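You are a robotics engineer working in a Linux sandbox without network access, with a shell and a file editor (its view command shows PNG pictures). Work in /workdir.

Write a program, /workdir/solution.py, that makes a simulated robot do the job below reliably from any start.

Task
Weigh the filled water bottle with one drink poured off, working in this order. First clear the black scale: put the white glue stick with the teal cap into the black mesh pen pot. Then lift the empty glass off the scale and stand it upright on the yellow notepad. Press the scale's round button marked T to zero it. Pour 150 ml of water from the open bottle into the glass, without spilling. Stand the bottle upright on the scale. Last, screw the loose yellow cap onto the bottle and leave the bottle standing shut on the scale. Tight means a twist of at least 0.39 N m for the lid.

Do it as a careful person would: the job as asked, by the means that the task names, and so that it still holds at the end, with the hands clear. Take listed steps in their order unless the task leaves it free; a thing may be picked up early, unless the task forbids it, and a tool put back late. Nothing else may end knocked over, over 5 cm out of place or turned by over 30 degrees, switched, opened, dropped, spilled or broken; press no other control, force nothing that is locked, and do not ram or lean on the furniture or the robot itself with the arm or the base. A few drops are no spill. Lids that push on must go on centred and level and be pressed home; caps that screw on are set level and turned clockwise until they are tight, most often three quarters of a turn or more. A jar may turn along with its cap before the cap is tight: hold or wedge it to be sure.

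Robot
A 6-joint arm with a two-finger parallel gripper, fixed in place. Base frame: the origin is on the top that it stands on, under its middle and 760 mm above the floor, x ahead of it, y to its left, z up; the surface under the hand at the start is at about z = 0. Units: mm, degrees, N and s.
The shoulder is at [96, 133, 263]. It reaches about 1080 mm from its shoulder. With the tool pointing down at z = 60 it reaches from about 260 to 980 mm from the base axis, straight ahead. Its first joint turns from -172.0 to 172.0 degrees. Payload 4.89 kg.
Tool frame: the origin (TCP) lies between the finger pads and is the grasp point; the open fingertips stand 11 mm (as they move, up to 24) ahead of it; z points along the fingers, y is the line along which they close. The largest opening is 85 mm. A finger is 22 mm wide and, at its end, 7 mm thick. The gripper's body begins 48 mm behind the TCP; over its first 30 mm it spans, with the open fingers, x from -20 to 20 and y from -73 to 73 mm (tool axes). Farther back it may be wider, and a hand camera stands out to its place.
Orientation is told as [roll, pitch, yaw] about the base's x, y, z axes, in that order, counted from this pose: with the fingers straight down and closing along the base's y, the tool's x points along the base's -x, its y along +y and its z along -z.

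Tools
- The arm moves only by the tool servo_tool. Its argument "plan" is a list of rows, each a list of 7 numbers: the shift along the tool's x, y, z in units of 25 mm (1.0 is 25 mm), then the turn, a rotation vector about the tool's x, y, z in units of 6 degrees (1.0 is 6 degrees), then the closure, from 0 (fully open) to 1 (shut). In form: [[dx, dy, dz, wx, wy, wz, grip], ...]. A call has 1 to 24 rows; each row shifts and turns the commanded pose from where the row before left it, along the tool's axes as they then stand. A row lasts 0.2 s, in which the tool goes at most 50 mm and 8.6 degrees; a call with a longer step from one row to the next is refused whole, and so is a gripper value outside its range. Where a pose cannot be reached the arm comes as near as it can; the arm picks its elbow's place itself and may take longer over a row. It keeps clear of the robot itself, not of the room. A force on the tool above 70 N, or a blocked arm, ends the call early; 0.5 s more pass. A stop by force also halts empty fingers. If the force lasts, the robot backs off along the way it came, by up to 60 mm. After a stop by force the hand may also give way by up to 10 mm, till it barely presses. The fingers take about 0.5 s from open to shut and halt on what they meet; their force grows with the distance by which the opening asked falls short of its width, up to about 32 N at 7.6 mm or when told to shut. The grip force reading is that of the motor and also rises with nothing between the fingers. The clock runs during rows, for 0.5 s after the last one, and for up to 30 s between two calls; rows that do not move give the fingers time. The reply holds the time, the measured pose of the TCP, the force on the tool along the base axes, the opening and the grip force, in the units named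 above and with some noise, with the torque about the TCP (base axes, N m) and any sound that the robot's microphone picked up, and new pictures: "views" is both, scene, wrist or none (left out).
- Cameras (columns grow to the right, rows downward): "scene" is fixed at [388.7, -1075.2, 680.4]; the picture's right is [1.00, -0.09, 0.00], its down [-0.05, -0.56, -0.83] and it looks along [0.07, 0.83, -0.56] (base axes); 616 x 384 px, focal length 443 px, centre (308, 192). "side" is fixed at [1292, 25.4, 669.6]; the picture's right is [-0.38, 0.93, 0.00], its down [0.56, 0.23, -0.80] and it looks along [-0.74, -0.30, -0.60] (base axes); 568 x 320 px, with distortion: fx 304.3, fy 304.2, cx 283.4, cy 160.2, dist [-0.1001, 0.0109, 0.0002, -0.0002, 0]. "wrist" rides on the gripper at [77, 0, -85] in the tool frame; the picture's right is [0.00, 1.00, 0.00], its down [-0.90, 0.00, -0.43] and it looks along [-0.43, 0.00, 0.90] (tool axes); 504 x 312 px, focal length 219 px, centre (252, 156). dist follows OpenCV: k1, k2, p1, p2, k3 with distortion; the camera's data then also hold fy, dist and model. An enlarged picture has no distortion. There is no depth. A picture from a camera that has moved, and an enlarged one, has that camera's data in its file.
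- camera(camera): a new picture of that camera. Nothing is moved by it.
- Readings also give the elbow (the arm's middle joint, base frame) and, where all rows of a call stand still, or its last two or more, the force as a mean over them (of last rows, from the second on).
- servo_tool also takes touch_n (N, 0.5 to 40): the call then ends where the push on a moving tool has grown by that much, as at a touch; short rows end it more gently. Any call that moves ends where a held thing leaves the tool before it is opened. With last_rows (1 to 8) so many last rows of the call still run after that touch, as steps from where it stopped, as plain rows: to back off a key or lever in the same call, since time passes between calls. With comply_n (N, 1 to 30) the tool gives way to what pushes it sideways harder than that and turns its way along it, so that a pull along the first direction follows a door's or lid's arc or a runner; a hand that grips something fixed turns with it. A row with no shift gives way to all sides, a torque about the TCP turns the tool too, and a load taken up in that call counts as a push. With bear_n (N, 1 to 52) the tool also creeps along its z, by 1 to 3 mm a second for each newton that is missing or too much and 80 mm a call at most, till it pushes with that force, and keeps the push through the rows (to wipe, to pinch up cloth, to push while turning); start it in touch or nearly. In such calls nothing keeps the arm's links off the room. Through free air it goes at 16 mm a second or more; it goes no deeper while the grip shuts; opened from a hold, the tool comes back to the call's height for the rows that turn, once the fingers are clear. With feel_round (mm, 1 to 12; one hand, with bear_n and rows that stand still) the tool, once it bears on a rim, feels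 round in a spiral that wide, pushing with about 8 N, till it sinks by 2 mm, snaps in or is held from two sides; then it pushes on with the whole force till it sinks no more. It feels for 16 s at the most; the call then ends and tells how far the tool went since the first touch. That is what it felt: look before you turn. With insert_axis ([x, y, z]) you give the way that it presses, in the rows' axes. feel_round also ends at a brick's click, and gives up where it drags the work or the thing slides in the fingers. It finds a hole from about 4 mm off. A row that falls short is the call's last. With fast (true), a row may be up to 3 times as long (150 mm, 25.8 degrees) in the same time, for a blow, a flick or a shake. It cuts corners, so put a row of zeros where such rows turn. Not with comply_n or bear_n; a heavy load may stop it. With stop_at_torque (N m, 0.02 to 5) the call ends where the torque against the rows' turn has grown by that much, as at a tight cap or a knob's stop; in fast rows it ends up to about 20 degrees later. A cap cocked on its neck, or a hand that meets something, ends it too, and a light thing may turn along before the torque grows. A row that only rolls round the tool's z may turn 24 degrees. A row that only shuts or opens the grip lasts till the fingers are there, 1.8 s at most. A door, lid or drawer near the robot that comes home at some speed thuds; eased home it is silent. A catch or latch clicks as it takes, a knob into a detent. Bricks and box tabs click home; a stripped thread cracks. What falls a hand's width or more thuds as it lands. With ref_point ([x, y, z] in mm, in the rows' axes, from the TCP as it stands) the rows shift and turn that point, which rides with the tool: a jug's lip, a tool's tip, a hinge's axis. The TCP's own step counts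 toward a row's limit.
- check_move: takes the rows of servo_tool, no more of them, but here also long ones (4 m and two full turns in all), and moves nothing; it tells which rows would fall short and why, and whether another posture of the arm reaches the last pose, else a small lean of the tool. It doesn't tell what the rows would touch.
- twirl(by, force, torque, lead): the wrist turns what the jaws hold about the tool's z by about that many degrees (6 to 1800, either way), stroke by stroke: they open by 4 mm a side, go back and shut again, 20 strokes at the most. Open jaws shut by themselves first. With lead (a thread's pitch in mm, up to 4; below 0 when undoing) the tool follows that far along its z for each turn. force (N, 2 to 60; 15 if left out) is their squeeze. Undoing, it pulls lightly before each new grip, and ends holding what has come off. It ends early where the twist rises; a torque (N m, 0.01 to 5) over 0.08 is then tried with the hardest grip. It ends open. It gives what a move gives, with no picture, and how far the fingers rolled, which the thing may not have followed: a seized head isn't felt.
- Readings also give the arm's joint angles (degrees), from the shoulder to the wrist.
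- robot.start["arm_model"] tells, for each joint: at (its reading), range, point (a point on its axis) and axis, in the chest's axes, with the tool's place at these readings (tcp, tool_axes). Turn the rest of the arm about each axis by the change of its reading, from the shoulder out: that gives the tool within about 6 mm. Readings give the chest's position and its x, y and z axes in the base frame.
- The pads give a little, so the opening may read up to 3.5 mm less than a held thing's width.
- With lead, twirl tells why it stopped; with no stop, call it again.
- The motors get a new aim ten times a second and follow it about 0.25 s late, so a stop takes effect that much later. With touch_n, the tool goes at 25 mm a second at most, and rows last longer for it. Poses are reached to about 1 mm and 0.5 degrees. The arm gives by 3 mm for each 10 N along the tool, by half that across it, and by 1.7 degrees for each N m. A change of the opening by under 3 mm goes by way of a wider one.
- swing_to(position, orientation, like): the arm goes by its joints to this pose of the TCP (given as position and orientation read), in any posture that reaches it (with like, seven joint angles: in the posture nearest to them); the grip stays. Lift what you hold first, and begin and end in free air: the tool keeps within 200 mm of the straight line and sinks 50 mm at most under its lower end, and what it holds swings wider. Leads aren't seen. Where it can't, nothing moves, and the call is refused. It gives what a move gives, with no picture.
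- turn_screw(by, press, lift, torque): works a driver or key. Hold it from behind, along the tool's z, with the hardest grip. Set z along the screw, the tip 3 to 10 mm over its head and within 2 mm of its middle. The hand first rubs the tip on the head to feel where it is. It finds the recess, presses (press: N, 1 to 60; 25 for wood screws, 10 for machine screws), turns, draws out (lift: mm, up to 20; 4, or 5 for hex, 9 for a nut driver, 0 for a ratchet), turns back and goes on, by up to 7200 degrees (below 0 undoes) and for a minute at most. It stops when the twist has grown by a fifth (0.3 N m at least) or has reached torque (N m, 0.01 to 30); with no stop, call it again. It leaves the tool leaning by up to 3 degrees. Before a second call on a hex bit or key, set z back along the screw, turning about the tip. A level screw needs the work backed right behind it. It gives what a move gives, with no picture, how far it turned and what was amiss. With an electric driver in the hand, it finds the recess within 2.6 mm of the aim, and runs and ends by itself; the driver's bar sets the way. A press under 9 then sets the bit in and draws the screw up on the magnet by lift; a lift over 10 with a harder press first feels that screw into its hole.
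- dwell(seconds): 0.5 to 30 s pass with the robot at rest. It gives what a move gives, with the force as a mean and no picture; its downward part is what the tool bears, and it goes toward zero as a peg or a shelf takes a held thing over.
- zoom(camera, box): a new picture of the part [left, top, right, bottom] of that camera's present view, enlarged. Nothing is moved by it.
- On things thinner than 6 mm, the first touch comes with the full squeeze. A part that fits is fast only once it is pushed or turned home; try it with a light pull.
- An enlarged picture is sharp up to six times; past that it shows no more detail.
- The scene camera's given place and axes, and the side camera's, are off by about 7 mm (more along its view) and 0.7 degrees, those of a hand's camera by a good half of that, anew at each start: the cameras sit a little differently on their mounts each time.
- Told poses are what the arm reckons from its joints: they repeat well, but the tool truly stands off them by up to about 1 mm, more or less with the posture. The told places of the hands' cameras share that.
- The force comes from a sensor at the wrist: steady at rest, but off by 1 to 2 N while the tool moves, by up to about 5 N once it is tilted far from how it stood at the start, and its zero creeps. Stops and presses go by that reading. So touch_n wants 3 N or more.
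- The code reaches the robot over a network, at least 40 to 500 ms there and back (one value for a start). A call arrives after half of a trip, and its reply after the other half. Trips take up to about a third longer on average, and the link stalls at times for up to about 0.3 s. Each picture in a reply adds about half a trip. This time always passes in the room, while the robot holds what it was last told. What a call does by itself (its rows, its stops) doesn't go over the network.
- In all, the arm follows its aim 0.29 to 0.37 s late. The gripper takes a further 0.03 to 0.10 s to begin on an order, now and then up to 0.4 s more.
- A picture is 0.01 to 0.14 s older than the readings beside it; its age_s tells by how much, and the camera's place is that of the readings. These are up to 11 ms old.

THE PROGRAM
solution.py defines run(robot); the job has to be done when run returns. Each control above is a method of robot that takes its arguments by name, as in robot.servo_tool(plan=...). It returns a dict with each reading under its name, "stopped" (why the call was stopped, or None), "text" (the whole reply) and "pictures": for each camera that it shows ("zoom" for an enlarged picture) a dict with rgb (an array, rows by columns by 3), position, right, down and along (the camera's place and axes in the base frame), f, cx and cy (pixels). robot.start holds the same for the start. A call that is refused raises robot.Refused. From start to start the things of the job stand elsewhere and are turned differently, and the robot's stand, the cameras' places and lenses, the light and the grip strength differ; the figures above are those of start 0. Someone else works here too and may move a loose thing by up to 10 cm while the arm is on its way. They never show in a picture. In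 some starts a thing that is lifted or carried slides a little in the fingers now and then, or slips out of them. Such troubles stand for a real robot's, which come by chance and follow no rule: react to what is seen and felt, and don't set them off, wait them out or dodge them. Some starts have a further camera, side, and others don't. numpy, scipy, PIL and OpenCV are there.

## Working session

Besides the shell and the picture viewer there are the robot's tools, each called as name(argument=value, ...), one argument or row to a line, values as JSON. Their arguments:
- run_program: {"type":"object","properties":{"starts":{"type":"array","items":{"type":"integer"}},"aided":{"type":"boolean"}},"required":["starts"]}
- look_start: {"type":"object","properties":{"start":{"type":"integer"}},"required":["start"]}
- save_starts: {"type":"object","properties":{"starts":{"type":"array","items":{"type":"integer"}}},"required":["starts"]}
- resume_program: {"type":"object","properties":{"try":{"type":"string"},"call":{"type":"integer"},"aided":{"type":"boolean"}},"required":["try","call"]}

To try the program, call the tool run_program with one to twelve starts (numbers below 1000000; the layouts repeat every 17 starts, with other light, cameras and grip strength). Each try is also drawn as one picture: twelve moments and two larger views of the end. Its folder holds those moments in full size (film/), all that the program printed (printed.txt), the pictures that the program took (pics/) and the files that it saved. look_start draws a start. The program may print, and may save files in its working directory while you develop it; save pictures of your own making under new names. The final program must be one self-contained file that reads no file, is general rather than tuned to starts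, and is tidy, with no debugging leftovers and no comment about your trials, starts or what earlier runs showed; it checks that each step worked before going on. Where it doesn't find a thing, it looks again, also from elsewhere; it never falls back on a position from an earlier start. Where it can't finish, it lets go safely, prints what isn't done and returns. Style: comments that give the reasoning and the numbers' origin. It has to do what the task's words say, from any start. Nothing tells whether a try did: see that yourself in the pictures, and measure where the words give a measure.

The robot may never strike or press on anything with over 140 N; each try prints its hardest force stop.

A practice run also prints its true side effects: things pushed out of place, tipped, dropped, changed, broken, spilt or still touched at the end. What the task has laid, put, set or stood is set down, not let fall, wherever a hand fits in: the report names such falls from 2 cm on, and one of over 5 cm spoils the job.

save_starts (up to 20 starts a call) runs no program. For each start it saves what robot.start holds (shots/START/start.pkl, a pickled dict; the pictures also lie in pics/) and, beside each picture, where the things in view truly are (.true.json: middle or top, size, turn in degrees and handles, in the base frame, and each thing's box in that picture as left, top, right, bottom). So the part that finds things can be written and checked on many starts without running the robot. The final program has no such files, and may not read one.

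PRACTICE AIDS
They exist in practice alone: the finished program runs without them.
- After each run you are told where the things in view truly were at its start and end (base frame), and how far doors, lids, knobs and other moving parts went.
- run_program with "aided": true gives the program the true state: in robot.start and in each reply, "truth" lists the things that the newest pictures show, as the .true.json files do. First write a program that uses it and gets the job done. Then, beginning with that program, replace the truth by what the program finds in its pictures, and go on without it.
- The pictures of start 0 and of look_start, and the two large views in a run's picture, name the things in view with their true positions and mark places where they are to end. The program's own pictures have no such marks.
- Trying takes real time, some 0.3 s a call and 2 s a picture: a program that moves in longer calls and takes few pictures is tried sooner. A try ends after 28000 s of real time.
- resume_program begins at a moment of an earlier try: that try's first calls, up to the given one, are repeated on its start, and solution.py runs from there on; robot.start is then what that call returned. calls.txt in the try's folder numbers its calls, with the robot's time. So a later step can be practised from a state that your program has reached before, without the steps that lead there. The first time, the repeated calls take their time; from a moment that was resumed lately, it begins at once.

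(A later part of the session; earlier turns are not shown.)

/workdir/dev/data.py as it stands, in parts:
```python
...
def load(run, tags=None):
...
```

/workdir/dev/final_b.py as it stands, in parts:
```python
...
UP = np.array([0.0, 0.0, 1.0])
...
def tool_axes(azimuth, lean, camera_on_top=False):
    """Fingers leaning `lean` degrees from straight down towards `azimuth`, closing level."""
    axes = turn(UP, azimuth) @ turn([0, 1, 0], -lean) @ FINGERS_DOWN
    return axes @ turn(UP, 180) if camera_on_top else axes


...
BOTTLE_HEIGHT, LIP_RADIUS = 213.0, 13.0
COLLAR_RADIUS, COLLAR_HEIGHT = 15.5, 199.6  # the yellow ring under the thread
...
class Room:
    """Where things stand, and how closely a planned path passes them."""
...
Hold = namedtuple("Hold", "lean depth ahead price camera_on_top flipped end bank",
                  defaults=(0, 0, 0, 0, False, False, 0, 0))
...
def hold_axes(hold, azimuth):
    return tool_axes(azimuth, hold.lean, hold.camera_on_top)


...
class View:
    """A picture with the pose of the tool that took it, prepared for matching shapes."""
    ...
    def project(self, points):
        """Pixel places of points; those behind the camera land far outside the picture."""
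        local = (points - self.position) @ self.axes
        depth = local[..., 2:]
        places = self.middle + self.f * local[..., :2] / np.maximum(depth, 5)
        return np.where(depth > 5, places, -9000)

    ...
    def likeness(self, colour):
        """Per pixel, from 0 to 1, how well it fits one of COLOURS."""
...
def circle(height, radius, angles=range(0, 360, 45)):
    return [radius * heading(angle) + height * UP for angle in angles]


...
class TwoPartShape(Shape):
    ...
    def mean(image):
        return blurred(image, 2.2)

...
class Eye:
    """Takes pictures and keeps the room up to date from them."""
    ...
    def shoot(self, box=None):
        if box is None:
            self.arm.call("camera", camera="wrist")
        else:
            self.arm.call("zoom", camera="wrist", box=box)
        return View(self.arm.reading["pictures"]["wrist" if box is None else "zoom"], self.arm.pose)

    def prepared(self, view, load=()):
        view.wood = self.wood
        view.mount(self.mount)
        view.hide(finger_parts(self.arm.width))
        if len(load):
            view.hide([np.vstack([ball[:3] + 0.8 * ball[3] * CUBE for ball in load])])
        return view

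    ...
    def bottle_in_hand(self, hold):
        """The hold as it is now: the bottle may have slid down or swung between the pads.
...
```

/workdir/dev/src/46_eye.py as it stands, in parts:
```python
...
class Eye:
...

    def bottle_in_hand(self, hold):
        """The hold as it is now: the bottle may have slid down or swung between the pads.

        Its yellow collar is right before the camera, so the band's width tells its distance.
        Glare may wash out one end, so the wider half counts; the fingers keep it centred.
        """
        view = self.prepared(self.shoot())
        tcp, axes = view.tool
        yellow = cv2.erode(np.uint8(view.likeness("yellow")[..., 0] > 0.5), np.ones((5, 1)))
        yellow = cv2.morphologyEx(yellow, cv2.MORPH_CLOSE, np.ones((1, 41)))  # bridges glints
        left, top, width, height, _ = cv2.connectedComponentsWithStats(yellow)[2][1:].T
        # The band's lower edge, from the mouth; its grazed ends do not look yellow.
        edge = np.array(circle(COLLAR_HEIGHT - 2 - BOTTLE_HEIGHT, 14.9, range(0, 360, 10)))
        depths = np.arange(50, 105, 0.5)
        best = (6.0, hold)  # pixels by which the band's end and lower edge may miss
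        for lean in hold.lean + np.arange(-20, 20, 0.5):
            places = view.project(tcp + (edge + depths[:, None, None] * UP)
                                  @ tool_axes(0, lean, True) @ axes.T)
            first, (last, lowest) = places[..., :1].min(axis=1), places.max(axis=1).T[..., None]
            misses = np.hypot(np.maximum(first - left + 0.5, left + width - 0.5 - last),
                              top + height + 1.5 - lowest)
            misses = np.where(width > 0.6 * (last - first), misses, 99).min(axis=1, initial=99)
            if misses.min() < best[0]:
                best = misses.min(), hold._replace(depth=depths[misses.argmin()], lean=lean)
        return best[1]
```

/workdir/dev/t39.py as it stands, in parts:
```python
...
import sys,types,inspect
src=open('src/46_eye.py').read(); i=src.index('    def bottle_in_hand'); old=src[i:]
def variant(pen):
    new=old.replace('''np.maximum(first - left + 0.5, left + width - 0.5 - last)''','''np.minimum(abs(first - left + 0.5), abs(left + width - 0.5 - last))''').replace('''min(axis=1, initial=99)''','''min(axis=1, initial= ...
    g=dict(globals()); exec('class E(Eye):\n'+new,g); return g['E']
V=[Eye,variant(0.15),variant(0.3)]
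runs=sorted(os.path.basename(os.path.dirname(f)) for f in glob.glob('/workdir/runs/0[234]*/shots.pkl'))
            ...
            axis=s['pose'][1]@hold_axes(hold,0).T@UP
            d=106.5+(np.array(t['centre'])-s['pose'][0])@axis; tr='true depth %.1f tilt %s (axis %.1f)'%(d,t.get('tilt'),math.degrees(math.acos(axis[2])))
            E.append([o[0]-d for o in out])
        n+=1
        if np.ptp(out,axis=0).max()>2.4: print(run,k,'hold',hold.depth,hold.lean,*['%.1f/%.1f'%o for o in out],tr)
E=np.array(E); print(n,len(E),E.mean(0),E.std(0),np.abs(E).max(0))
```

```bash
cd /workdir/dev; cat src/27_paths.py src/28_ways.py src/30_arm.py
```

```text
# --------------------------------------------------------------------------
# Planning
# --------------------------------------------------------------------------

AMPLE = 35.0  # a gap in mm beyond which more room is worth nothing
TIGHT = 3.0   # the least gap that is driven at all; the balls are already generous
SLIDE = 32.0  # how far a thing that is held by its top can slide before it leaves the pads

# How an upright thing is held: the tool's lean, the distance from the thing's top down to the
# grasp, how far that lies ahead of the TCP, a price in mm of clearance for awkward holds, the
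# tool's roll and the wrist's posture. With an `end` of 180, a lying thing's foot counts as its top;
# `bank` tips the hand sideways about its axis.
Hold = namedtuple("Hold", "lean depth ahead price camera_on_top flipped end bank",
                  defaults=(0, 0, 0, 0, False, False, 0, 0))
# One stop of the hand: it looks from the first pose of the path `inward`, works at its last
# pose and leaves by `outward`. `key` tells the same visit again once the target is seen better.
# A load that is put down only to be taken up anew is left as `rest`: (foot, bearing, tilt).
Visit = namedtuple("Visit", "inward outward key rest", defaults=(None,))
# A kind of stop at the thing `target`. ways(room, hold, azimuth) lists its visits from one side;
# `opening` is the widest that the fingers are there.
Stage = namedtuple("Stage", "target ways opening")
# A thing to be carried: its holds, load(hold) giving balls round it, the width at which the
# fingers meet it, and its stages, of which the first takes it up.
Errand = namedtuple("Errand", "name holds load width stages")


def joint_path(start, end):
    frames = arm_frames(np.linspace(start, end, int(np.abs(end - start).max() / 2) + 2))
    return frames["tcp"], frames["axes"]


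def level_path(start, end, long_way):
    """Path that turns the tool about the vertical only, the wrist circling the robot's column."""
    ends = np.array([p - HAND * axes[:, 2] - SHOULDER for p, axes in (start, end)])
    swing = wrap(bearing(ends[1]) - bearing(ends[0]))
    spin = wrap(bearing((end[1] @ start[1].T)[:, 0]) - swing)
    spin += swing - (math.copysign(360, spin) if long_way else 0)
    share = np.linspace(0, 1, int(max(np.linalg.norm(ends[1] - ends[0]) / 12, abs(spin) / 2)) + 2)
    radius = np.interp(share, [0, 1], np.hypot(ends[:, 0], ends[:, 1]))
    angle = np.radians(bearing(ends[0]) + swing * share)
    centre = np.stack([radius * np.cos(angle), radius * np.sin(angle),
                       np.interp(share, [0, 1], ends[:, 2])], axis=1)
    axes = Rotation.from_rotvec(np.outer(share * spin, UP), degrees=True).as_matrix() @ start[1]
    return centre + SHOULDER + HAND * axes[:, :, 2], axes


def bowed(path, by):
    """The path with its middle pushed aside, away from the desk's edge on the robot's right."""
    aside = heading(bearing(path[0][-1] - path[0][0]) + 90)
    bow = math.copysign(by, aside[1]) * np.sin(np.linspace(0, math.pi, len(path[0])))
    return path[0] + np.outer(bow, aside), path[1]


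def best_route(room, start, end, flipped, opening, load=(), ignore=()):
    """The best of a few up, across and down routes: (clearance, path).

    A load stays upright, and goes round things rather than over them so that it cannot fall far.
    An empty hand, or one that has to turn its load over, prefers to pass above the bottle's height.
    """
    best, best_merit = (-math.inf, None), -math.inf
    level = len(load) > 0 and start[1][2] @ end[1][2] > 0.95
    for height in (0, 150, 200, 260, 320, 380, 440, 520) if level else (290, 380, 460, 540, 0):
        a, b = [(at_height(p, max(p[2], height)), axes) for p, axes in (start, end)]
        if level:
            crossings = [level_path(a, b, long_way) for long_way in (False, True)]
            crossings += [bowed(crossings[0], by) for by in (60, 120) if height == 0]
        else:
            joints = [solve_joints(pose, flipped) for pose in (a, b)]
            if joints[0] is None or joints[1] is None:
                continue
            crossings = [joint_path(joints[0][0], joints[1][0])]
        for crossing in crossings:
            path = chain(straight(start, a), crossing, straight(b, end))
            gaps = np.minimum(room.clearance(path, flipped, opening, load, ignore), AMPLE)
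            # All routes share their ends, which may be the tightest places; so the mean counts too.
            merit = gaps.min() + gaps.mean()
            if merit > best_merit + 3:  # a later route has to be worth it
                best, best_merit = (gaps.min(), path), merit
            if best[0] >= AMPLE:
                return best
    return best


def visit_clearance(room, errand, stage, hold, visit):
    """The stage's own target and the carried thing are no obstacles: the visit is made for them."""
    ignore = (errand.name, stage.target)
    load = () if stage.target == errand.name else errand.load(hold)
    gap = room.clearance(visit.inward, hold.flipped, stage.opening, load, ignore).min()
    if gap < TIGHT:
        return gap
    return min(gap, room.clearance(visit.outward, hold.flipped, stage.opening, (), ignore).min())


def clear_visits(room, errand, stage, hold):
    """The ways to make one stop, from all round: [(score, joints at work, visit)]."""
    found = []
    for azimuth in range(-180, 180, 10):
        for visit in stage.ways(room, hold, azimuth):
            joints = solve_joints(visit.inward, hold.flipped)
            gap = -math.inf if joints is None else visit_clearance(room, errand, stage, hold, visit)
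            if gap > TIGHT:
                # Among clear ways prefer a square wrist, far from its lock and its ends.
                strain = 3 * abs(math.cos(math.radians(joints[-1, 4]))) + abs(joints[-1, 5]) / 90
                found.append((min(gap, AMPLE) - strain, joints[0], visit))
    return found


def rated(combination):
    """Visits in a row: (their worst score, a factor for the way between them, the visits).

    Turning the load needlessly takes time; half a turn of any joint costs 15 % of the score.
    """
    scores, joints, visits = zip(*combination)
    turning = np.abs(np.diff(joints, axis=0)).max(axis=1).sum()
    return 0.9 * min(scores) + 0.1 * sum(scores) / len(scores), 1 - turning / 1200, list(visits)


def plan_errand(room, errand, holds, first=0, start=None):
    """Choose a hold and a visit for each stage so that the worst gap is as wide as it can be.

    With the thing in the hand, it begins at stage `first` and pose `start`.
    Returns (errand, hold, visits), or None if there is no clear way.
    """
    best_score, best = -math.inf, None
    for hold in sorted(holds, key=lambda h: h.price):
        if best_score >= AMPLE - 6 - hold.price:
            break
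        options, legs = [], {}
        for stage in errand.stages[first:]:
            options.append(clear_visits(room, errand, stage, hold) if all(options) else [])
        ranked = sorted(map(rated, itertools.product(*options)), key=lambda r: -r[0] * r[1])
        for score, factor, visits in ranked[:60]:
            for index, visit in enumerate(visits):
                leave = pose_of(visits[index - 1].outward, -1) if index else start
                if leave is not None and score * factor - hold.price > best_score + 1:
                    leg = (index, visits[index - 1].key if index else None, visit.key)
                    if leg not in legs:
                        legs[leg] = best_route(room, leave, pose_of(visit.inward, 0), hold.flipped,
                                               errand.width, errand.load(hold), (errand.name,))[0]
                    score = min(score, legs[leg] if legs[leg] > TIGHT else -math.inf)
            if score * factor - hold.price > best_score + 1:
                best_score, best = score * factor - hold.price, (errand, hold, visits)
    return best


def hold_axes(hold, azimuth):
    return tool_axes(azimuth, hold.lean, hold.camera_on_top)


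def grasp_at(top, hold, azimuth):
    """The tool's pose on an upright thing whose top is at `top`."""
    axes = hold_axes(hold, azimuth)
    return top - hold.depth * UP - hold.ahead * axes[:, 2], axes


def upright_load(hold, balls):
    """Balls round an upright thing, given as (depth below its top, radius), in tool axes."""
    position, axes = grasp_at(0, hold, 0)
    return np.array([[*(axes.T @ (-depth * UP - position)), radius] for depth, radius in balls])


def backed_off(pose, by):
    """The pose drawn back along the fingers, which keeps what was between them in view."""
    return shifted(pose, -by * pose[1][:, 2])


def tumbled(pose, about, azimuth):
    """The pose turned about a point by the quarter turn that lays an upright thing to `azimuth`."""
    quarter = turn(heading(azimuth + 90), 90)
    return about + quarter @ (pose[0] - about), quarter @ pose[1]


def can_reach(room, name, grasp, opening):
    """Whether a thing that is put down for this grasp can be taken up again with room to spare."""
    path = through(backed_off(grasp, 100), grasp, shifted(grasp, (SIZES[name][1] + 50) * UP))
    return room.clearance(path, False, opening, (), (name,)).min() > 2 * TIGHT


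def lying_grasp(name, foot, top_bearing, hold):
    """A lying thing is held as if it stood, so that it can be set down upright."""
    radius, length = SIZES[name]
    middle, azimuth = foot + radius * UP, top_bearing + hold.end
    return tumbled(grasp_at(middle + length / 2 * UP, hold, azimuth + hold.bank), middle, azimuth)


def lying_errands(standing, holds, opening):
    """Errands for a thing that has fallen over: straight to its place, or else into the open.

    The first needs a grasp near one end, which may be out of reach or blocked. For the second
    any grasp will do, and it lays the thing so that the first can be done from there.
    """
    name, length = standing.name, SIZES[standing.name][1]

    def take(lift):
        def ways(room, hold, key):
            if key == 0:
                grasp = lying_grasp(name, room.feet[name], room.turns[name], hold)
                yield Visit(straight(backed_off(grasp, 85), grasp),
                            straight(grasp, shifted(grasp, lift * UP)), key)
        return Stage(name, ways, opening)

    def lay(room, hold, azimuth):
        for index, foot in enumerate([at_height(room.feet["pad"], PAD_HEIGHT), *room.spares]):
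            if can_reach(room, name, lying_grasp(name, foot, azimuth, holds[0]), opening):
                down = lying_grasp(name, foot, azimuth, hold._replace(bank=0))
                yield Visit(straight(shifted(down, (SLIDE + 10) * UP), down),
                            straight(down, backed_off(down, 70)), (azimuth, index),
                            (foot, azimuth, 90))

    # A banked hand leans away from a tall neighbour, or lifts one finger over the scale's edge.
    # It goes less deep, to keep the other finger off the desk; the pads just reach the axis.
    across = [Hold(lean, share * length, holds[0].ahead + abs(bank) / 5,
                   (90 - lean) / 6 + abs(bank) / 2 + 10 * abs(share - 0.5), on_top,
                   end=end, bank=bank)
              for lean, bank in ((90, 0), (70, 0), (50, 0), *itertools.product((90, 70), (-22, 22)))
              for share in (0.12, 0.3, 0.5, 0.7, 0.88)
              for on_top in (False, True) for end in (0, 180)]
    aside = Stage("spare place", lay, opening)
    return [standing._replace(holds=holds, stages=[take(length + 50), standing.stages[1]]),
            standing._replace(holds=across, stages=[take(length + 20), aside])]


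# ---- the glue stick ----

# A far pot is reached only with a leaning hand. The more it leans, the nearer to its top the
# stick must be held, or the fingers would meet the pot's rim before the stick is down.
STICK_GRASPS = ((0, 10), (15, 10), (30, 10), (45, 4), (55, 2), (63, 2))
# The fingertips stand 23 mm ahead of the TCP here. They pass a standing stick's axis by 12 mm,
# a lying one's by 3 mm, which keeps their corners off the desk.
STICK_HOLDS = [Hold(lean, depth, 11.5, lean / 6 + (2 if on_top == (lean < 40) else 0), on_top)
               for lean, depth in STICK_GRASPS for on_top in (False, True)]
LYING_STICK_HOLDS = [  # it may go in either way up, but is better seen with its cap on top
    Hold(lean, depth, 20.0, abs(lean - 45) / 6 + 4 * on_top + end / 30, on_top, end=end)
    for lean, depth in STICK_GRASPS[2:] for on_top in (False, True) for end in (0, 180)]


def stick_load(hold):
    return upright_load(hold, [(depth, 15) for depth in (12, 36, 60, 84)])


def take_stick(room, hold, azimuth):
    grasp = grasp_at(room.feet["stick"] + STICK_HEIGHT * UP, hold, azimuth)
    look = backed_off(grasp, 80 / math.cos(math.radians(hold.lean)) ** 0.5)
    yield Visit(straight(look, grasp), straight(grasp, shifted(grasp, 35 * UP)), azimuth)


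def put_stick(room, hold, azimuth):
    # With a far pot, 8 mm off its middle towards the robot gains reach and still fits.
    nearer = 8 * heading(azimuth) if hold.lean > 40 else 0
    down = grasp_at(room.feet["pot"] + (POT_FLOOR + STICK_HEIGHT) * UP - nearer, hold, azimuth)
    over = shifted(down, (POT_HEIGHT + 35) * UP)
    # From straight above, a leaning hand would have the pot outside its camera's view.
    look = shifted(over, -130 * math.tan(math.radians(min(hold.lean, 55))) * heading(azimuth))
    yield Visit(through(look, over, down), straight(down, shifted(down, 70 * UP)), azimuth)


STICK = Errand("stick", STICK_HOLDS, stick_load, 2 * STICK_RADIUS,
               [Stage("stick", take_stick, 52.0), Stage("pot", put_stick, 36.0)])

# ---- the glass ----

GLASS_HOLDS = [Hold(lean, 14.0, price=lean / 6) for lean in (0, 15, 28, 40)]
LYING_GLASS_HOLDS = [Hold(lean, 14.0, price=4 * on_top, camera_on_top=on_top)
                     for lean in (30, 45, 60) for on_top in (False, True)]


def glass_load(hold):
    return upright_load(hold, [(20, 44), (60, 44)])


def take_glass(room, hold, azimuth):
    # It is carried as low as still clears the scale should it slide down to the fingertips.
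    grasp, lifted = [grasp_at(at_height(room.feet["glass"], foot + GLASS_HEIGHT), hold, azimuth)
                     for foot in (room.feet["glass"][2], SCALE_HEIGHT + SLIDE)]
    yield Visit(straight(backed_off(grasp, 85), grasp), straight(grasp, lifted), azimuth)


def put_glass(room, hold, azimuth):
    down = grasp_at(room.feet["pad"] + (PAD_HEIGHT + GLASS_HEIGHT) * UP, hold, azimuth)
    over = shifted(down, (SLIDE + 10) * UP)
    # A leaning hand has its camera low down, from where the pad would be seen edge on.
    look = shifted(over, 1.7 * max(hold.lean - 15, 0) * UP
                   - 100 * math.tan(math.radians(hold.lean)) * heading(azimuth))
    yield Visit(through(look, over, down), straight(down, backed_off(down, 85)), azimuth)


GLASS = Errand("glass", GLASS_HOLDS, glass_load, 2 * GLASS_RADIUS,
               [Stage("glass", take_glass, 85.0), Stage("pad", put_glass, 85.0)])

# ---- the scale's button ----


def press_button(room, hold, azimuth):
    touch = (room.on_scale(BUTTON, BUTTON_HEIGHT + fingertip(0)), hold_axes(hold, azimuth))
    over = shifted(touch, 90 * UP)
    yield Visit(straight(over, touch), straight(touch, over), azimuth)


TARE = Errand("scale", [Hold()], lambda hold: (), 0.0, [Stage("scale", press_button, 0.0)])

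# ---- the bottle ----

# Held from the side on its label, a little above its centre of mass. A hand that dips by 10 to
# 20 degrees keeps the wrist over the things on the desk; with more, the palm would touch.
BOTTLE_HOLDS = [Hold(lean, 95.0, 0, price + (0 if flipped else 2), True, flipped)
                for lean, price in ((70, 0), (80, 3)) for flipped in (True, False)]
# Tipped to POUR_TILT degrees, the bottle has lost DRINK of its 400 ml. The stream dies away
# slowly, so tipping it a second time gives DRIBBLE ml more, and FLOW ml for each further degree.
POUR_TILT, STEEPEST_POUR = 85.3, 89.0
DRINK, DRIBBLE, FLOW = 150.0, 4.0, 20.0
NEAR_ENOUGH = 7.0  # ml; a third of a degree, which is as finely as the arm sets the tilt
BOTTLE_LIFT = 70.0  # it still clears the scale after sliding down to its neck


def bottle_load(hold):
    return upright_load(hold, [(13, 18), (41, 25), (73, 34), (113, 34), (153, 34), (188, 36)])


def beside_bottle(foot, hold, azimuth):
    """Paths to the grasp of a standing bottle: the empty hand's, and down with the bottle."""
    grasp = grasp_at(foot + BOTTLE_HEIGHT * UP, hold, azimuth)
    before = shifted(backed_off(grasp, 85), 20 * UP)
    return (through(shifted(before, 110 * UP), before, grasp),
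            straight(shifted(grasp, BOTTLE_LIFT * UP), grasp))


def take_bottle(room, hold, azimuth):
    empty, loaded = beside_bottle(room.feet["bottle"], hold, azimuth)
    yield Visit(empty, backwards(loaded), azimuth)


def put_bottle(room, hold, azimuth):
    empty, loaded = beside_bottle(room.on_scale(PAN, SCALE_HEIGHT), hold, azimuth)
    yield Visit(loaded, backwards(empty), azimuth)


def put_bottle_aside(room, hold, azimuth):
    for index, place in enumerate(room.spares):
        if apart(place, room.feet["bottle"]) > 40:
            empty, loaded = beside_bottle(place, hold, azimuth)
            yield Visit(loaded, backwards(empty), (azimuth, index), (place, 0, 0))


def pour_path(glass, toward, axes, lip, tilts):
    """Poses that tip the bottle towards `toward`, its lip as low over the glass as is safe.

    `lip` is the way from the TCP to the middle of the mouth while the bottle is upright. The
    lip ends 12 mm short of the glass's middle, since the stream leaps forward. The bottle's
    outline stays 14 mm from the rim and 45 mm over the desk, and it starts beside the glass.
    """
    ahead, tilts = heading(toward), np.asarray(tilts, float)
    sin, cos = np.sin(np.radians(tilts))[:, None], np.cos(np.radians(tilts))[:, None]
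    short = 12 + 70 * np.clip(1 - tilts[:, None] / 65, 0, 1) ** 1.5
    height = np.linspace(0, BOTTLE_HEIGHT, 72)
    along, out = height - BOTTLE_HEIGHT, np.interp(height, *BOTTLE_OUTLINE.T) - LIP_RADIUS
    outside = np.maximum(short - along * sin - out * cos - GLASS_RADIUS, 0)
    floor = np.where(outside < 14, glass[2] + GLASS_HEIGHT
                     + np.sqrt(np.maximum(14 ** 2 - outside ** 2, 0)), 45.0)
    lowest = (floor - along * cos + out * sin).max(axis=1)
    edge = at_height(glass, 0) - short * ahead + np.outer(lowest, UP)
    tipped = Rotation.from_rotvec(np.outer(tilts, np.cross(UP, ahead)), degrees=True).as_matrix()
    return edge - tipped @ (lip + LIP_RADIUS * ahead), tipped @ axes


def tilt_range(start, end):
    return np.linspace(start, end, int(abs(end - start) / 2.5) + 2)


def pour_out(room, hold, azimuth):
    # Tipping to either side puts one finger under the bottle, so it cannot pivot in the grip.
    for side in (-90, 90):
        path = pour_path(room.feet["glass"], azimuth + side, hold_axes(hold, azimuth),
                         hold.depth * UP, tilt_range(0, STEEPEST_POUR))
        beside = pose_of(path, 0)
        # From `beside`, or with a flatter hand, a finger hides the glass.
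        look = (beside[0] + 20 * UP - 90 * heading(azimuth) - 35 * heading(azimuth + side),
                tool_axes(azimuth, min(hold.lean, 70), hold.camera_on_top))
        yield Visit(chain(straight(look, beside), path), straight(beside, look), (azimuth, side))


BOTTLE = Errand("bottle", BOTTLE_HOLDS, bottle_load, 60.0, [
    Stage("bottle", take_bottle, 85.0), Stage("glass", pour_out, 60.0),
    Stage("scale", put_bottle, 85.0)])
BOTTLE_ASIDE = BOTTLE._replace(
    stages=[BOTTLE.stages[0], Stage("spare place", put_bottle_aside, 85.0)])

# ---- the cap ----

CAP_GRIP = 25.5  # the TCP's height over the cap's foot: the fingertips end 3 mm above that foot
CAP_SEAT = BOTTLE_HEIGHT - 6.3  # where the cap's foot rests on the thread before it is turned
CAP_ROOM = 320.0  # degrees of wrist 3 kept free; the thread takes about three quarters of a turn


def cap_load(hold):
    return np.array([[0, 0, CAP_GRIP - CAP_HEIGHT / 2, CAP_RADIUS + 1]])


def take_cap(room, hold, azimuth):
    grasp = (room.feet["cap"] + CAP_GRIP * UP, hold_axes(hold, azimuth))
    yield Visit(straight(shifted(grasp, 110 * UP), grasp),
                straight(grasp, shifted(grasp, 40 * UP)), azimuth)


def put_cap(room, hold, azimuth):
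    seat = (room.feet["bottle"] + (CAP_SEAT + CAP_GRIP) * UP, hold_axes(hold, azimuth))
    joints = solve_joints(seat, False)
    if joints is not None and joints[0, 5] + CAP_ROOM < JOINT_HIGH[5]:
        over = shifted(seat, 70 * UP)
        yield Visit(straight(over, seat), straight(seat, over), azimuth)


def slanted_grasp(foot, tilt, hold, azimuth):
    """A grasp of the cap that leaves it a quarter turn's room: (the cap's middle, the pose).

    The cap sits near a corner of the pads, the one that is lowest while the cap lies flat. The
    fingertips then stay 2 mm off the desk both before and after the turn.
    """
    middle, axes = foot + middle_height("cap", tilt) * UP, hold_axes(hold, azimuth)
    return middle, (middle + axes @ [-6.4 if tilt == 90 else 6.4, 0, -hold.ahead], axes)


def take_fallen_cap(room, hold, azimuth):
    tilt = room.tilts["cap"]
    if tilt != 90 or azimuth == 0:  # on its edge, only its closed side leads straight to upright
        _, grasp = slanted_grasp(room.feet["cap"], tilt, hold,
                                 room.turns["cap"] + 180 - hold.end if tilt == 90 else azimuth)
        yield Visit(straight(backed_off(grasp, 100), grasp),
                    straight(grasp, backed_off(grasp, 55)), azimuth)


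def put_fallen_cap(room, hold, azimuth):
    """Down on a spare place, after a quarter turn towards upright if it needs one."""
    tilt = room.tilts["cap"]
    after = {0: 0, 90: hold.end, 180: 90}[tilt]
    for index, place in enumerate(room.spares):
        if after and not can_reach(room, "cap", slanted_grasp(place, after, hold, azimuth)[1], 46):
            continue
        middle, down = slanted_grasp(place, tilt, hold, azimuth)
        before = shifted(down, (SLIDE + 10) * UP)
        rise = middle_height("cap", after) - middle_height("cap", tilt)
        down = shifted(tumbled(down, middle, azimuth), rise * UP) if tilt else down
        yield Visit(through(before, shifted(down, (SLIDE + 10) * UP), down),
                    straight(down, backed_off(down, 70)), (azimuth, index),
                    (place, azimuth + 180, after))


CAP = Errand("cap", [Hold()], cap_load, 2 * CAP_RADIUS,
             [Stage("cap", take_cap, 52.0), Stage("bottle", put_cap, 52.0)])
FALLEN_CAP = CAP._replace(
    holds=[Hold(45, 0, 20.4, end / 6, camera_on_top=True, end=end) for end in (0, 180)],
    stages=[Stage("cap", take_fallen_cap, 46.0), Stage("spare place", put_fallen_cap, 42.0)])

# For each thing the errands to try, in this order, while it stands and once it has fallen over.
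# The bottle may be so near the robot that no grasp there will also do for pouring, and an upright
# cap too close to the bottle for a hand straight above it.
ERRANDS = {"stick": ([STICK], lying_errands(STICK, LYING_STICK_HOLDS, 40.0)),
           "glass": ([GLASS], lying_errands(GLASS, LYING_GLASS_HOLDS, 85.0)),
           "scale": ([TARE], []),
           "bottle": ([BOTTLE, BOTTLE_ASIDE], []),
           "cap": ([CAP, FALLEN_CAP], [FALLEN_CAP])}


# --------------------------------------------------------------------------
# Moving the arm
# --------------------------------------------------------------------------

OPEN = 85.5  # the opening that a closure of 0 stands for


class Dropped(Trouble):
    """The thing in the fingers has left them."""


class Arm:
    """The robot's controls in terms of poses and paths in the base frame."""

    def __init__(self, robot):
        self.robot = robot
        self.reading = robot.start
        self.grip = max(0.0, 1 - self.width / OPEN)  # the closure last asked for
        self.holding = False

    @property
    def pose(self):
        spin = Rotation.from_euler("xyz", self.reading["orientation"], degrees=True)
        return np.array(self.reading["position"], float), spin.as_matrix() @ FINGERS_DOWN

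    @property
    def joints(self):
        return np.delete(self.reading["joint angles"], 2)  # the third entry is a dummy

    @property
    def flipped(self):
        return self.joints[4] < 0

    @property
    def width(self):
        return self.reading["width"]

    def call(self, control, **arguments):
        try:
            self.reading = {**self.reading, **getattr(self.robot, control)(**arguments)}
        except self.robot.Refused as reason:
            raise Trouble(f"the robot refused {control}: {reason}") from None
        stopped = self.reading["stopped"]
        empty = self.width < max(OPEN * (1 - self.grip) + 1.2, 8)  # closed as far as was asked
        if self.holding and (empty or "held thing left" in (stopped or "")):
            self.holding = False
            raise Dropped("what was held has left the fingers")
        if "out of reach" in self.reading["text"]:
            raise Trouble("the arm cannot get where it was sent")
        return stopped

    def rows(self, poses):
        """servo_tool rows that lead from the present pose through the given ones."""
        plan, (position, axes) = [], self.pose
        for next_position, next_axes in zip(*poses):
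            spin = Rotation.from_matrix(axes.T @ next_axes).as_rotvec(degrees=True)
            plan.append([*(axes.T @ (next_position - position) / 25), *(spin / 6), self.grip])
            position, axes = next_position, next_axes
        return np.array(plan).tolist()

    def follow(self, path, speed=200.0, spin=36.0, **options):
        """Run along a path at up to `speed` mm/s and `spin` degrees/s; returns why it stopped.

        Each call eases in and out, so that carried things do not swing or slosh.
        """
        positions, axes = path
        turns = Rotation.from_matrix(axes[:-1].transpose(0, 2, 1) @ axes[1:]).as_rotvec()
        cost = np.maximum(np.linalg.norm(np.diff(positions, axis=0), axis=1) / speed,
                          np.degrees(np.linalg.norm(turns, axis=1)) / spin) / 0.2 + 1e-6
        rows_needed = np.concatenate([[0], np.cumsum(cost)])
        calls = math.ceil(rows_needed[-1] / 20)
        length = rows_needed[-1] / calls
        count = math.ceil(length) + 3
        pace = np.minimum(np.minimum(np.arange(count), np.arange(count)[::-1]) + 1, 4)
        for part in range(calls):
            marks = (part + np.cumsum(pace) / pace.sum()) * length
            where = np.interp(marks, rows_needed, np.arange(len(positions)))
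            index = np.minimum(where.astype(int), len(turns) - 1)
            share = (where - index)[:, None]
            stopped = self.call("servo_tool", plan=self.rows((
                positions[index] + share * (positions[index + 1] - positions[index]),
                axes[index] @ Rotation.from_rotvec(share * turns[index]).as_matrix())), **options)
            if stopped:
                return stopped
        return None

    def move(self, pose, **options):
        return self.follow(straight(self.pose, pose), **options)

    def set_opening(self, opening):
        self.grip = float(np.clip(1 - opening / OPEN, 0, 1))
        self.call("servo_tool", plan=[[0, 0, 0, 0, 0, 0, self.grip]])
        return self.width

    def force(self):
        self.call("dwell", seconds=0.5)
        return np.array(self.reading["mean force"])

    def nudge(self, shift, spin, rest=0):
        """Shift and turn the commanded pose, which under load is not the measured one."""
        axes = self.pose[1]
        row = [*(axes.T @ shift / 50), *(axes.T @ spin / 12), self.grip]
        return self.call("servo_tool", plan=[row] * 2 + [[0] * 6 + [self.grip]] * rest)

    def swing(self, pose, joints):
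        angles = Rotation.from_matrix(pose[1] @ FINGERS_DOWN).as_euler("xyz", degrees=True)
        return self.call("swing_to", position=pose[0].tolist(), orientation=angles.tolist(),
                         like=np.insert(joints, 2, 0.0).tolist())
```

```bash
cd /workdir/dev; cat > t40.py <<'EOF'
from data import *
exec(open('offl.py').read())
import sys,types,inspect
runs=sorted(os.path.basename(os.path.dirname(f)) for f in glob.glob('/workdir/runs/0[234]*/shots.pkl'))
rows=[]
for run in runs:
    try: S=load(run,'.*bottle_in_hand')
    except Exception: continue
    for k,s in enumerate(S):
        eye=Eye.__new__(Eye); eye.room=Room(); eye.wood=s['wood']; eye.mount=s['mount']; eye.arm=types.SimpleNamespace(width=s['width'])
        eye.shoot=lambda: View(s['pic'],s['pose'])
        hold=Hold(*s['hold'])
        h=eye.bottle_in_hand(hold)
        view=eye.prepared(eye.shoot()); tcp,axes=view.tool
        yellow = cv2.erode(np.uint8(view.likeness("yellow")[..., 0] > 0.5), np.ones((5, 1)))
        yellow = cv2.morphologyEx(yellow, cv2.MORPH_CLOSE, np.ones((1, 41)))
        st=cv2.connectedComponentsWithStats(yellow)[2][1:]
        edge = np.array(circle(COLLAR_HEIGHT - 2 - BOTTLE_HEIGHT, 14.9, range(0, 360, 10)))
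        pl=view.project(tcp+(edge+h.depth*UP)@tool_axes(0,h.lean,True)@axes.T)
        first,last,low=pl[:,0].min(),pl[:,0].max(),pl[:,1].max()
        if len(st):
            i=np.argmin(np.abs(st[:,1]+st[:,3]-low)+np.abs(st[:,0]+st[:,2]/2-(first+last)/2)+np.abs(st[:,2]-(last-first)))
            l,t,w,hh,_=st[i]
            asym=(l+w/2-0.5)-(first+last)/2
        else: asym=w=hh=np.nan
        t_=s['truth'].get('water bottle') if 'water bottle' in s['seen'] else None; d=np.nan
        if t_:
            axis=s['pose'][1]@hold_axes(hold,0).T@UP
            d=106.5+(np.array(t_['centre'])-s['pose'][0])@axis
        rows.append((run,k,hold.depth,hold.lean,h.depth,h.lean,asym,w,hh,d))
pickle.dump(rows,open('inhand.pkl','wb'))
for r in rows:
    if abs(r[6])>4 or r[4]>98 or abs(r[5]-r[3])>3: print(r[0],r[1],*['%.1f'%v for v in r[2:]])
print(len(rows))
EOF
time python3 t40.py
```

```text
022_start0 0 95.0 70.0 96.0 68.5 5.0 158.0 56.0 94.0
022_start1 1 95.0 70.0 95.0 70.0 -15.0 134.0 47.0 93.4
022_start1 2 95.0 70.0 95.5 69.5 -11.8 101.0 46.0 94.3
022_start1 3 95.0 70.0 95.5 69.0 -4.9 117.0 47.0 94.1
022_start2 2 95.0 70.0 96.0 70.0 -7.9 96.0 40.0 94.1
022_start3 2 95.0 70.0 95.0 70.0 -41.4 218.0 70.0 94.3
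022_start5 0 95.0 70.0 96.5 68.5 -4.2 122.0 31.0 95.1
022_start5 2 95.0 70.0 95.0 70.0 -21.4 165.0 44.0 94.3
022_start5 3 95.0 70.0 96.5 68.5 -4.7 123.0 41.0 94.9
022_start7 1 95.0 70.0 98.0 68.0 -5.7 109.0 43.0 95.2
022_start7 2 95.0 70.0 97.5 68.5 -10.0 100.0 43.0 94.8
022_start7 3 95.0 70.0 97.0 68.5 -4.3 111.0 43.0 95.4
023_start30 1 95.0 70.0 93.5 57.5 -17.1 145.0 63.0 nan
023_start30 2 93.5 57.5 76.0 65.5 -1.3 113.0 62.0 nan
023_start31 2 95.0 70.0 92.0 65.5 -10.2 101.0 47.0 nan
023_start32 1 95.0 70.0 97.0 69.0 5.3 108.0 36.0 nan
023_start32 2 95.0 70.0 97.5 68.5 10.6 99.0 36.0 nan
023_start32 3 95.0 70.0 96.0 70.0 4.7 106.0 28.0 nan
023_start33 2 95.0 70.0 93.5 71.5 6.5 107.0 43.0 nan
023_start34 0 95.0 70.0 98.0 67.0 5.2 109.0 42.0 nan
023_start34 2 95.0 70.0 94.5 70.0 -5.6 98.0 38.0 nan
023_start36 2 95.0 70.0 96.0 69.5 -10.2 113.0 42.0 nan
023_start36 3 95.0 70.0 96.0 69.5 -4.2 125.0 42.0 nan
024_start10 2 85.5 78.0 82.5 81.0 15.6 66.0 29.0 82.9
024_start4 0 95.0 70.0 103.5 64.0 7.0 126.0 27.0 95.3
024_start4 1 103.5 64.0 95.0 70.0 2.5 107.0 38.0 93.8
024_start4 2 95.0 70.0 94.5 70.5 9.7 91.0 31.0 94.1
025_start25 4 95.0 80.0 91.5 72.0 0.1 108.0 34.0 90.2
025_start30 1 95.0 70.0 96.5 68.0 -6.5 141.0 46.0 95.1
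025_start30 2 95.0 70.0 92.5 66.5 -9.6 128.0 52.0 89.3
025_start30 3 95.0 70.0 91.5 67.0 -4.4 136.0 52.0 89.8
025_start30 4 95.0 70.0 92.5 66.5 -10.1 127.0 52.0 88.9
025_start30 5 95.0 70.0 92.0 66.5 -5.0 137.0 51.0 89.9
025_start6 2 95.0 70.0 95.5 69.5 -7.0 113.0 42.0 94.3
025_start6 4 95.0 70.0 95.5 69.5 -7.0 113.0 41.0 94.4
025_start9 3 73.0 69.0 72.5 64.5 4.8 99.0 46.0 69.5
025_start9 4 72.5 64.5 65.0 68.0 0.9 95.0 29.0 70.4
025_start9 5 65.0 68.0 53.0 61.0 6.0 77.0 23.0 63.0
026_start101 1 95.0 70.0 97.0 68.0 -4.3 120.0 41.0 94.9
026_start101 2 95.0 70.0 97.0 68.0 -7.8 113.0 42.0 94.3
026_start101 3 95.0 70.0 90.5 75.5 -0.2 104.0 25.0 90.5
026_start105 0 95.0 70.0 96.5 68.0 6.5 153.0 52.0 93.6
026_start107 3 95.0 70.0 95.5 70.0 -6.0 105.0 43.0 95.3
026_start107 5 95.0 70.0 97.0 69.0 -7.3 105.0 43.0 95.6
026_start110 0 95.0 80.0 53.0 75.5 -0.7 80.0 26.0 54.1
026_start110 1 53.0 75.5 57.5 70.5 -4.8 78.0 35.0 53.1
026_start110 2 57.5 70.5 57.5 70.5 71.2 18.0 21.0 20.0
026_start110 3 57.5 70.5 57.5 70.5 -8.8 12.0 5.0 19.4
026_start110 4 57.5 70.5 57.5 70.5 70.7 17.0 20.0 18.0
026_start110 5 57.5 70.5 57.5 70.5 -7.3 5.0 3.0 19.1
026_start110 6 57.5 70.5 57.5 70.5 72.7 17.0 21.0 17.8
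026_start110 7 57.5 70.5 57.5 70.5 -6.8 8.0 4.0 17.3
026_start110 8 57.5 70.5 57.5 70.5 71.7 19.0 19.0 17.6
026_start110 25 89.5 78.0 88.0 85.0 0.6 96.0 18.0 88.9
026_start9 3 95.0 70.0 95.0 70.0 5.8 126.0 47.0 94.4
027_start110 2 95.0 70.0 96.5 68.0 4.1 141.0 47.0 94.2
027_start112 3 95.0 80.0 96.0 78.5 -5.3 105.0 22.0 94.8
027_start114 0 95.0 70.0 96.0 69.0 -4.5 120.0 32.0 95.0
027_start114 1 95.0 70.0 97.0 68.0 -6.6 121.0 42.0 94.7
027_start114 2 95.0 70.0 97.5 68.0 -4.3 126.0 42.0 94.7
027_start114 3 95.0 70.0 97.5 68.0 -7.8 119.0 42.0 95.2
030_start112 2 95.0 70.0 96.5 69.0 22.6 97.0 49.0 96.6
030_start112 3 95.0 70.0 97.5 68.0 -5.0 139.0 46.0 96.3
030_start15 1 95.0 70.0 104.5 57.5 13.9 145.0 44.0 89.0
030_start15 2 104.5 57.5 90.0 65.0 13.5 84.0 46.0 88.9
030_start15 3 90.0 65.0 84.0 56.5 -10.0 93.0 57.0 77.8
030_start16 2 95.0 70.0 95.0 71.0 19.2 79.0 40.0 94.8
030_start2 1 95.0 70.0 98.0 68.5 -6.2 104.0 38.0 95.2
039_start213 2 95.0 70.0 91.5 67.0 6.4 120.0 45.0 nan
039_start213 4 95.0 70.0 90.5 67.5 7.1 119.0 47.0 nan
039_start213 6 89.5 68.5 90.5 67.5 6.6 120.0 46.0 nan
039_start214 1 95.0 70.0 96.5 68.0 4.5 126.0 41.0 nan
039_start214 2 95.0 70.0 96.5 68.0 8.5 118.0 41.0 nan
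039_start215 0 95.0 70.0 96.0 68.5 4.2 125.0 40.0 nan
039_start217 1 95.0 70.0 103.0 62.0 -15.2 143.0 50.0 nan
039_start217 2 103.0 62.0 92.0 69.0 -7.2 110.0 50.0 nan
039_start218 0 95.0 70.0 95.0 70.0 -14.4 151.0 29.0 nan
039_start218 2 95.0 70.0 96.5 68.5 8.2 109.0 38.0 nan
039_start218 3 95.0 70.0 95.5 69.5 4.0 114.0 31.0 nan
039_start218 4 95.0 70.0 97.0 68.0 8.1 111.0 38.0 nan
039_start218 5 95.0 70.0 95.5 69.5 4.0 114.0 31.0 nan
039_start218 6 95.0 70.0 93.5 71.0 6.0 103.0 28.0 nan
039_start218 7 95.0 70.0 95.5 69.5 4.5 113.0 31.0 nan
039_start218 8 95.0 70.0 91.5 73.0 4.9 100.0 26.0 nan
039_start218 9 95.0 70.0 95.5 69.5 4.0 114.0 31.0 nan
039_start219 1 95.0 70.0 96.5 69.0 -5.4 115.0 41.0 nan
039_start219 3 95.0 70.0 96.5 69.0 -4.9 116.0 39.0 nan
040_start220 2 95.0 70.0 104.5 63.0 18.1 183.0 53.0 nan
040_start220 3 104.5 63.0 96.5 69.0 -2.2 150.0 55.0 nan
040_start221 0 95.0 70.0 95.5 69.0 4.6 132.0 41.0 nan
040_start221 2 95.0 70.0 95.5 69.0 6.6 128.0 44.0 nan
040_start221 3 95.0 70.0 93.5 63.0 9.0 134.0 68.0 nan
040_start222 1 95.0 70.0 96.0 69.5 -4.3 111.0 39.0 nan
040_start222 2 95.0 70.0 96.5 69.5 -9.9 100.0 39.0 nan
040_start222 3 95.0 70.0 96.0 69.5 -4.3 111.0 39.0 nan
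040_start223 2 95.0 70.0 86.0 69.0 8.1 93.0 39.0 nan
040_start224 2 95.0 70.0 95.0 70.5 -6.6 97.0 40.0 nan
040_start225 2 95.0 70.0 95.0 70.0 7.5 120.0 40.0 nan
040_start226 1 95.0 70.0 94.0 74.0 -2.2 96.0 33.0 nan
040_start226 2 94.0 74.0 94.0 74.0 -7.2 86.0 34.0 nan
040_start227 2 95.0 70.0 96.5 68.0 -4.4 140.0 47.0 nan
040_start227 3 95.0 70.0 95.0 69.5 -7.8 126.0 35.0 nan
040_start227 4 95.0 70.0 96.0 68.5 -4.6 138.0 46.0 nan
040_start227 5 95.0 70.0 96.0 68.5 -9.1 129.0 47.0 nan
040_start227 6 95.0 70.0 92.5 66.5 -1.8 140.0 48.0 nan
274
real	0m20.068s
user	0m18.864s
sys	0m1.456s
```

```bash
cd /workdir/dev; cat > t41.py <<'EOF'
from data import *
exec(open('offl.py').read())
import sys,types,inspect
src=open('src/46_eye.py').read(); i=src.index('    def bottle_in_hand'); old=src[i:]
def variant(top,lim):
    new=old.replace('np.arange(50, 105, 0.5)','np.arange(50, %g, 0.5)'%top).replace('(6.0, hold)','(%g, hold)'%lim)
    g=dict(globals()); exec('class E(Eye):\n'+new,g); return g['E']
V=[Eye,variant(98.5,6),variant(98.5,4),variant(97.5,4)]
runs=sorted(os.path.basename(os.path.dirname(f)) for f in glob.glob('/workdir/runs/0[234]*/shots.pkl'))
n=0;E=[]
for run in runs:
    try: S=load(run,'.*bottle_in_hand')
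    except Exception: continue
    for k,s in enumerate(S):
        if s['width']<=56: continue
        out=[]
        for C in V:
            eye=C.__new__(C); eye.room=Room(); eye.wood=s['wood']; eye.mount=s['mount']; eye.arm=types.SimpleNamespace(width=s['width'])
            eye.shoot=lambda: View(s['pic'],s['pose'])
            h=eye.bottle_in_hand(Hold(*s['hold'])); out.append((h.depth,h.lean))
        t=s['truth'].get('water bottle') if 'water bottle' in s['seen'] else None; tr=''
        hold=Hold(*s['hold'])
        if t:
            axis=s['pose'][1]@hold_axes(hold,0).T@UP
            d=106.5+(np.array(t['centre'])-s['pose'][0])@axis; tr='true depth %.1f tilt %s (axis %.1f)'%(d,t.get('tilt'),math.degrees(math.acos(axis[2])))
            E.append([o[0]-d for o in out])
        n+=1
        if np.ptp(out,axis=0).max()>1.4: print(run,k,'hold',hold.depth,hold.lean,*['%.1f/%.1f'%o for o in out],tr)
E=np.array(E); print(n,len(E),E.mean(0),E.std(0),np.abs(E).max(0))
EOF
time python3 t41.py
```

```text
023_start34 0 hold 95.0 70 98.0/67.0 98.0/67.0 98.0/67.0 96.5/68.0 
024_start4 0 hold 95.0 70 103.5/64.0 95.0/70.0 95.0/70.0 95.0/70.0 true depth 95.3 tilt 1 (axis 0.4)
030_start15 1 hold 95.0 70 104.5/57.5 95.0/70.0 95.0/70.0 95.0/70.0 true depth 89.0 tilt 3 (axis 0.4)
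039_start217 1 hold 95.0 70 103.0/62.0 95.0/70.0 95.0/70.0 95.0/70.0 
040_start220 2 hold 95.0 70 104.5/63.0 95.0/70.0 95.0/70.0 95.0/70.0 
264 153 [0.89840184 0.78075478 0.78075478 0.75461099] [1.90747529 1.43530804 1.43530804 1.40994057] [15.51355188  6.18422538  6.18422538  6.18422538]
real	0m53.394s
user	0m48.260s
sys	0m5.049s
```

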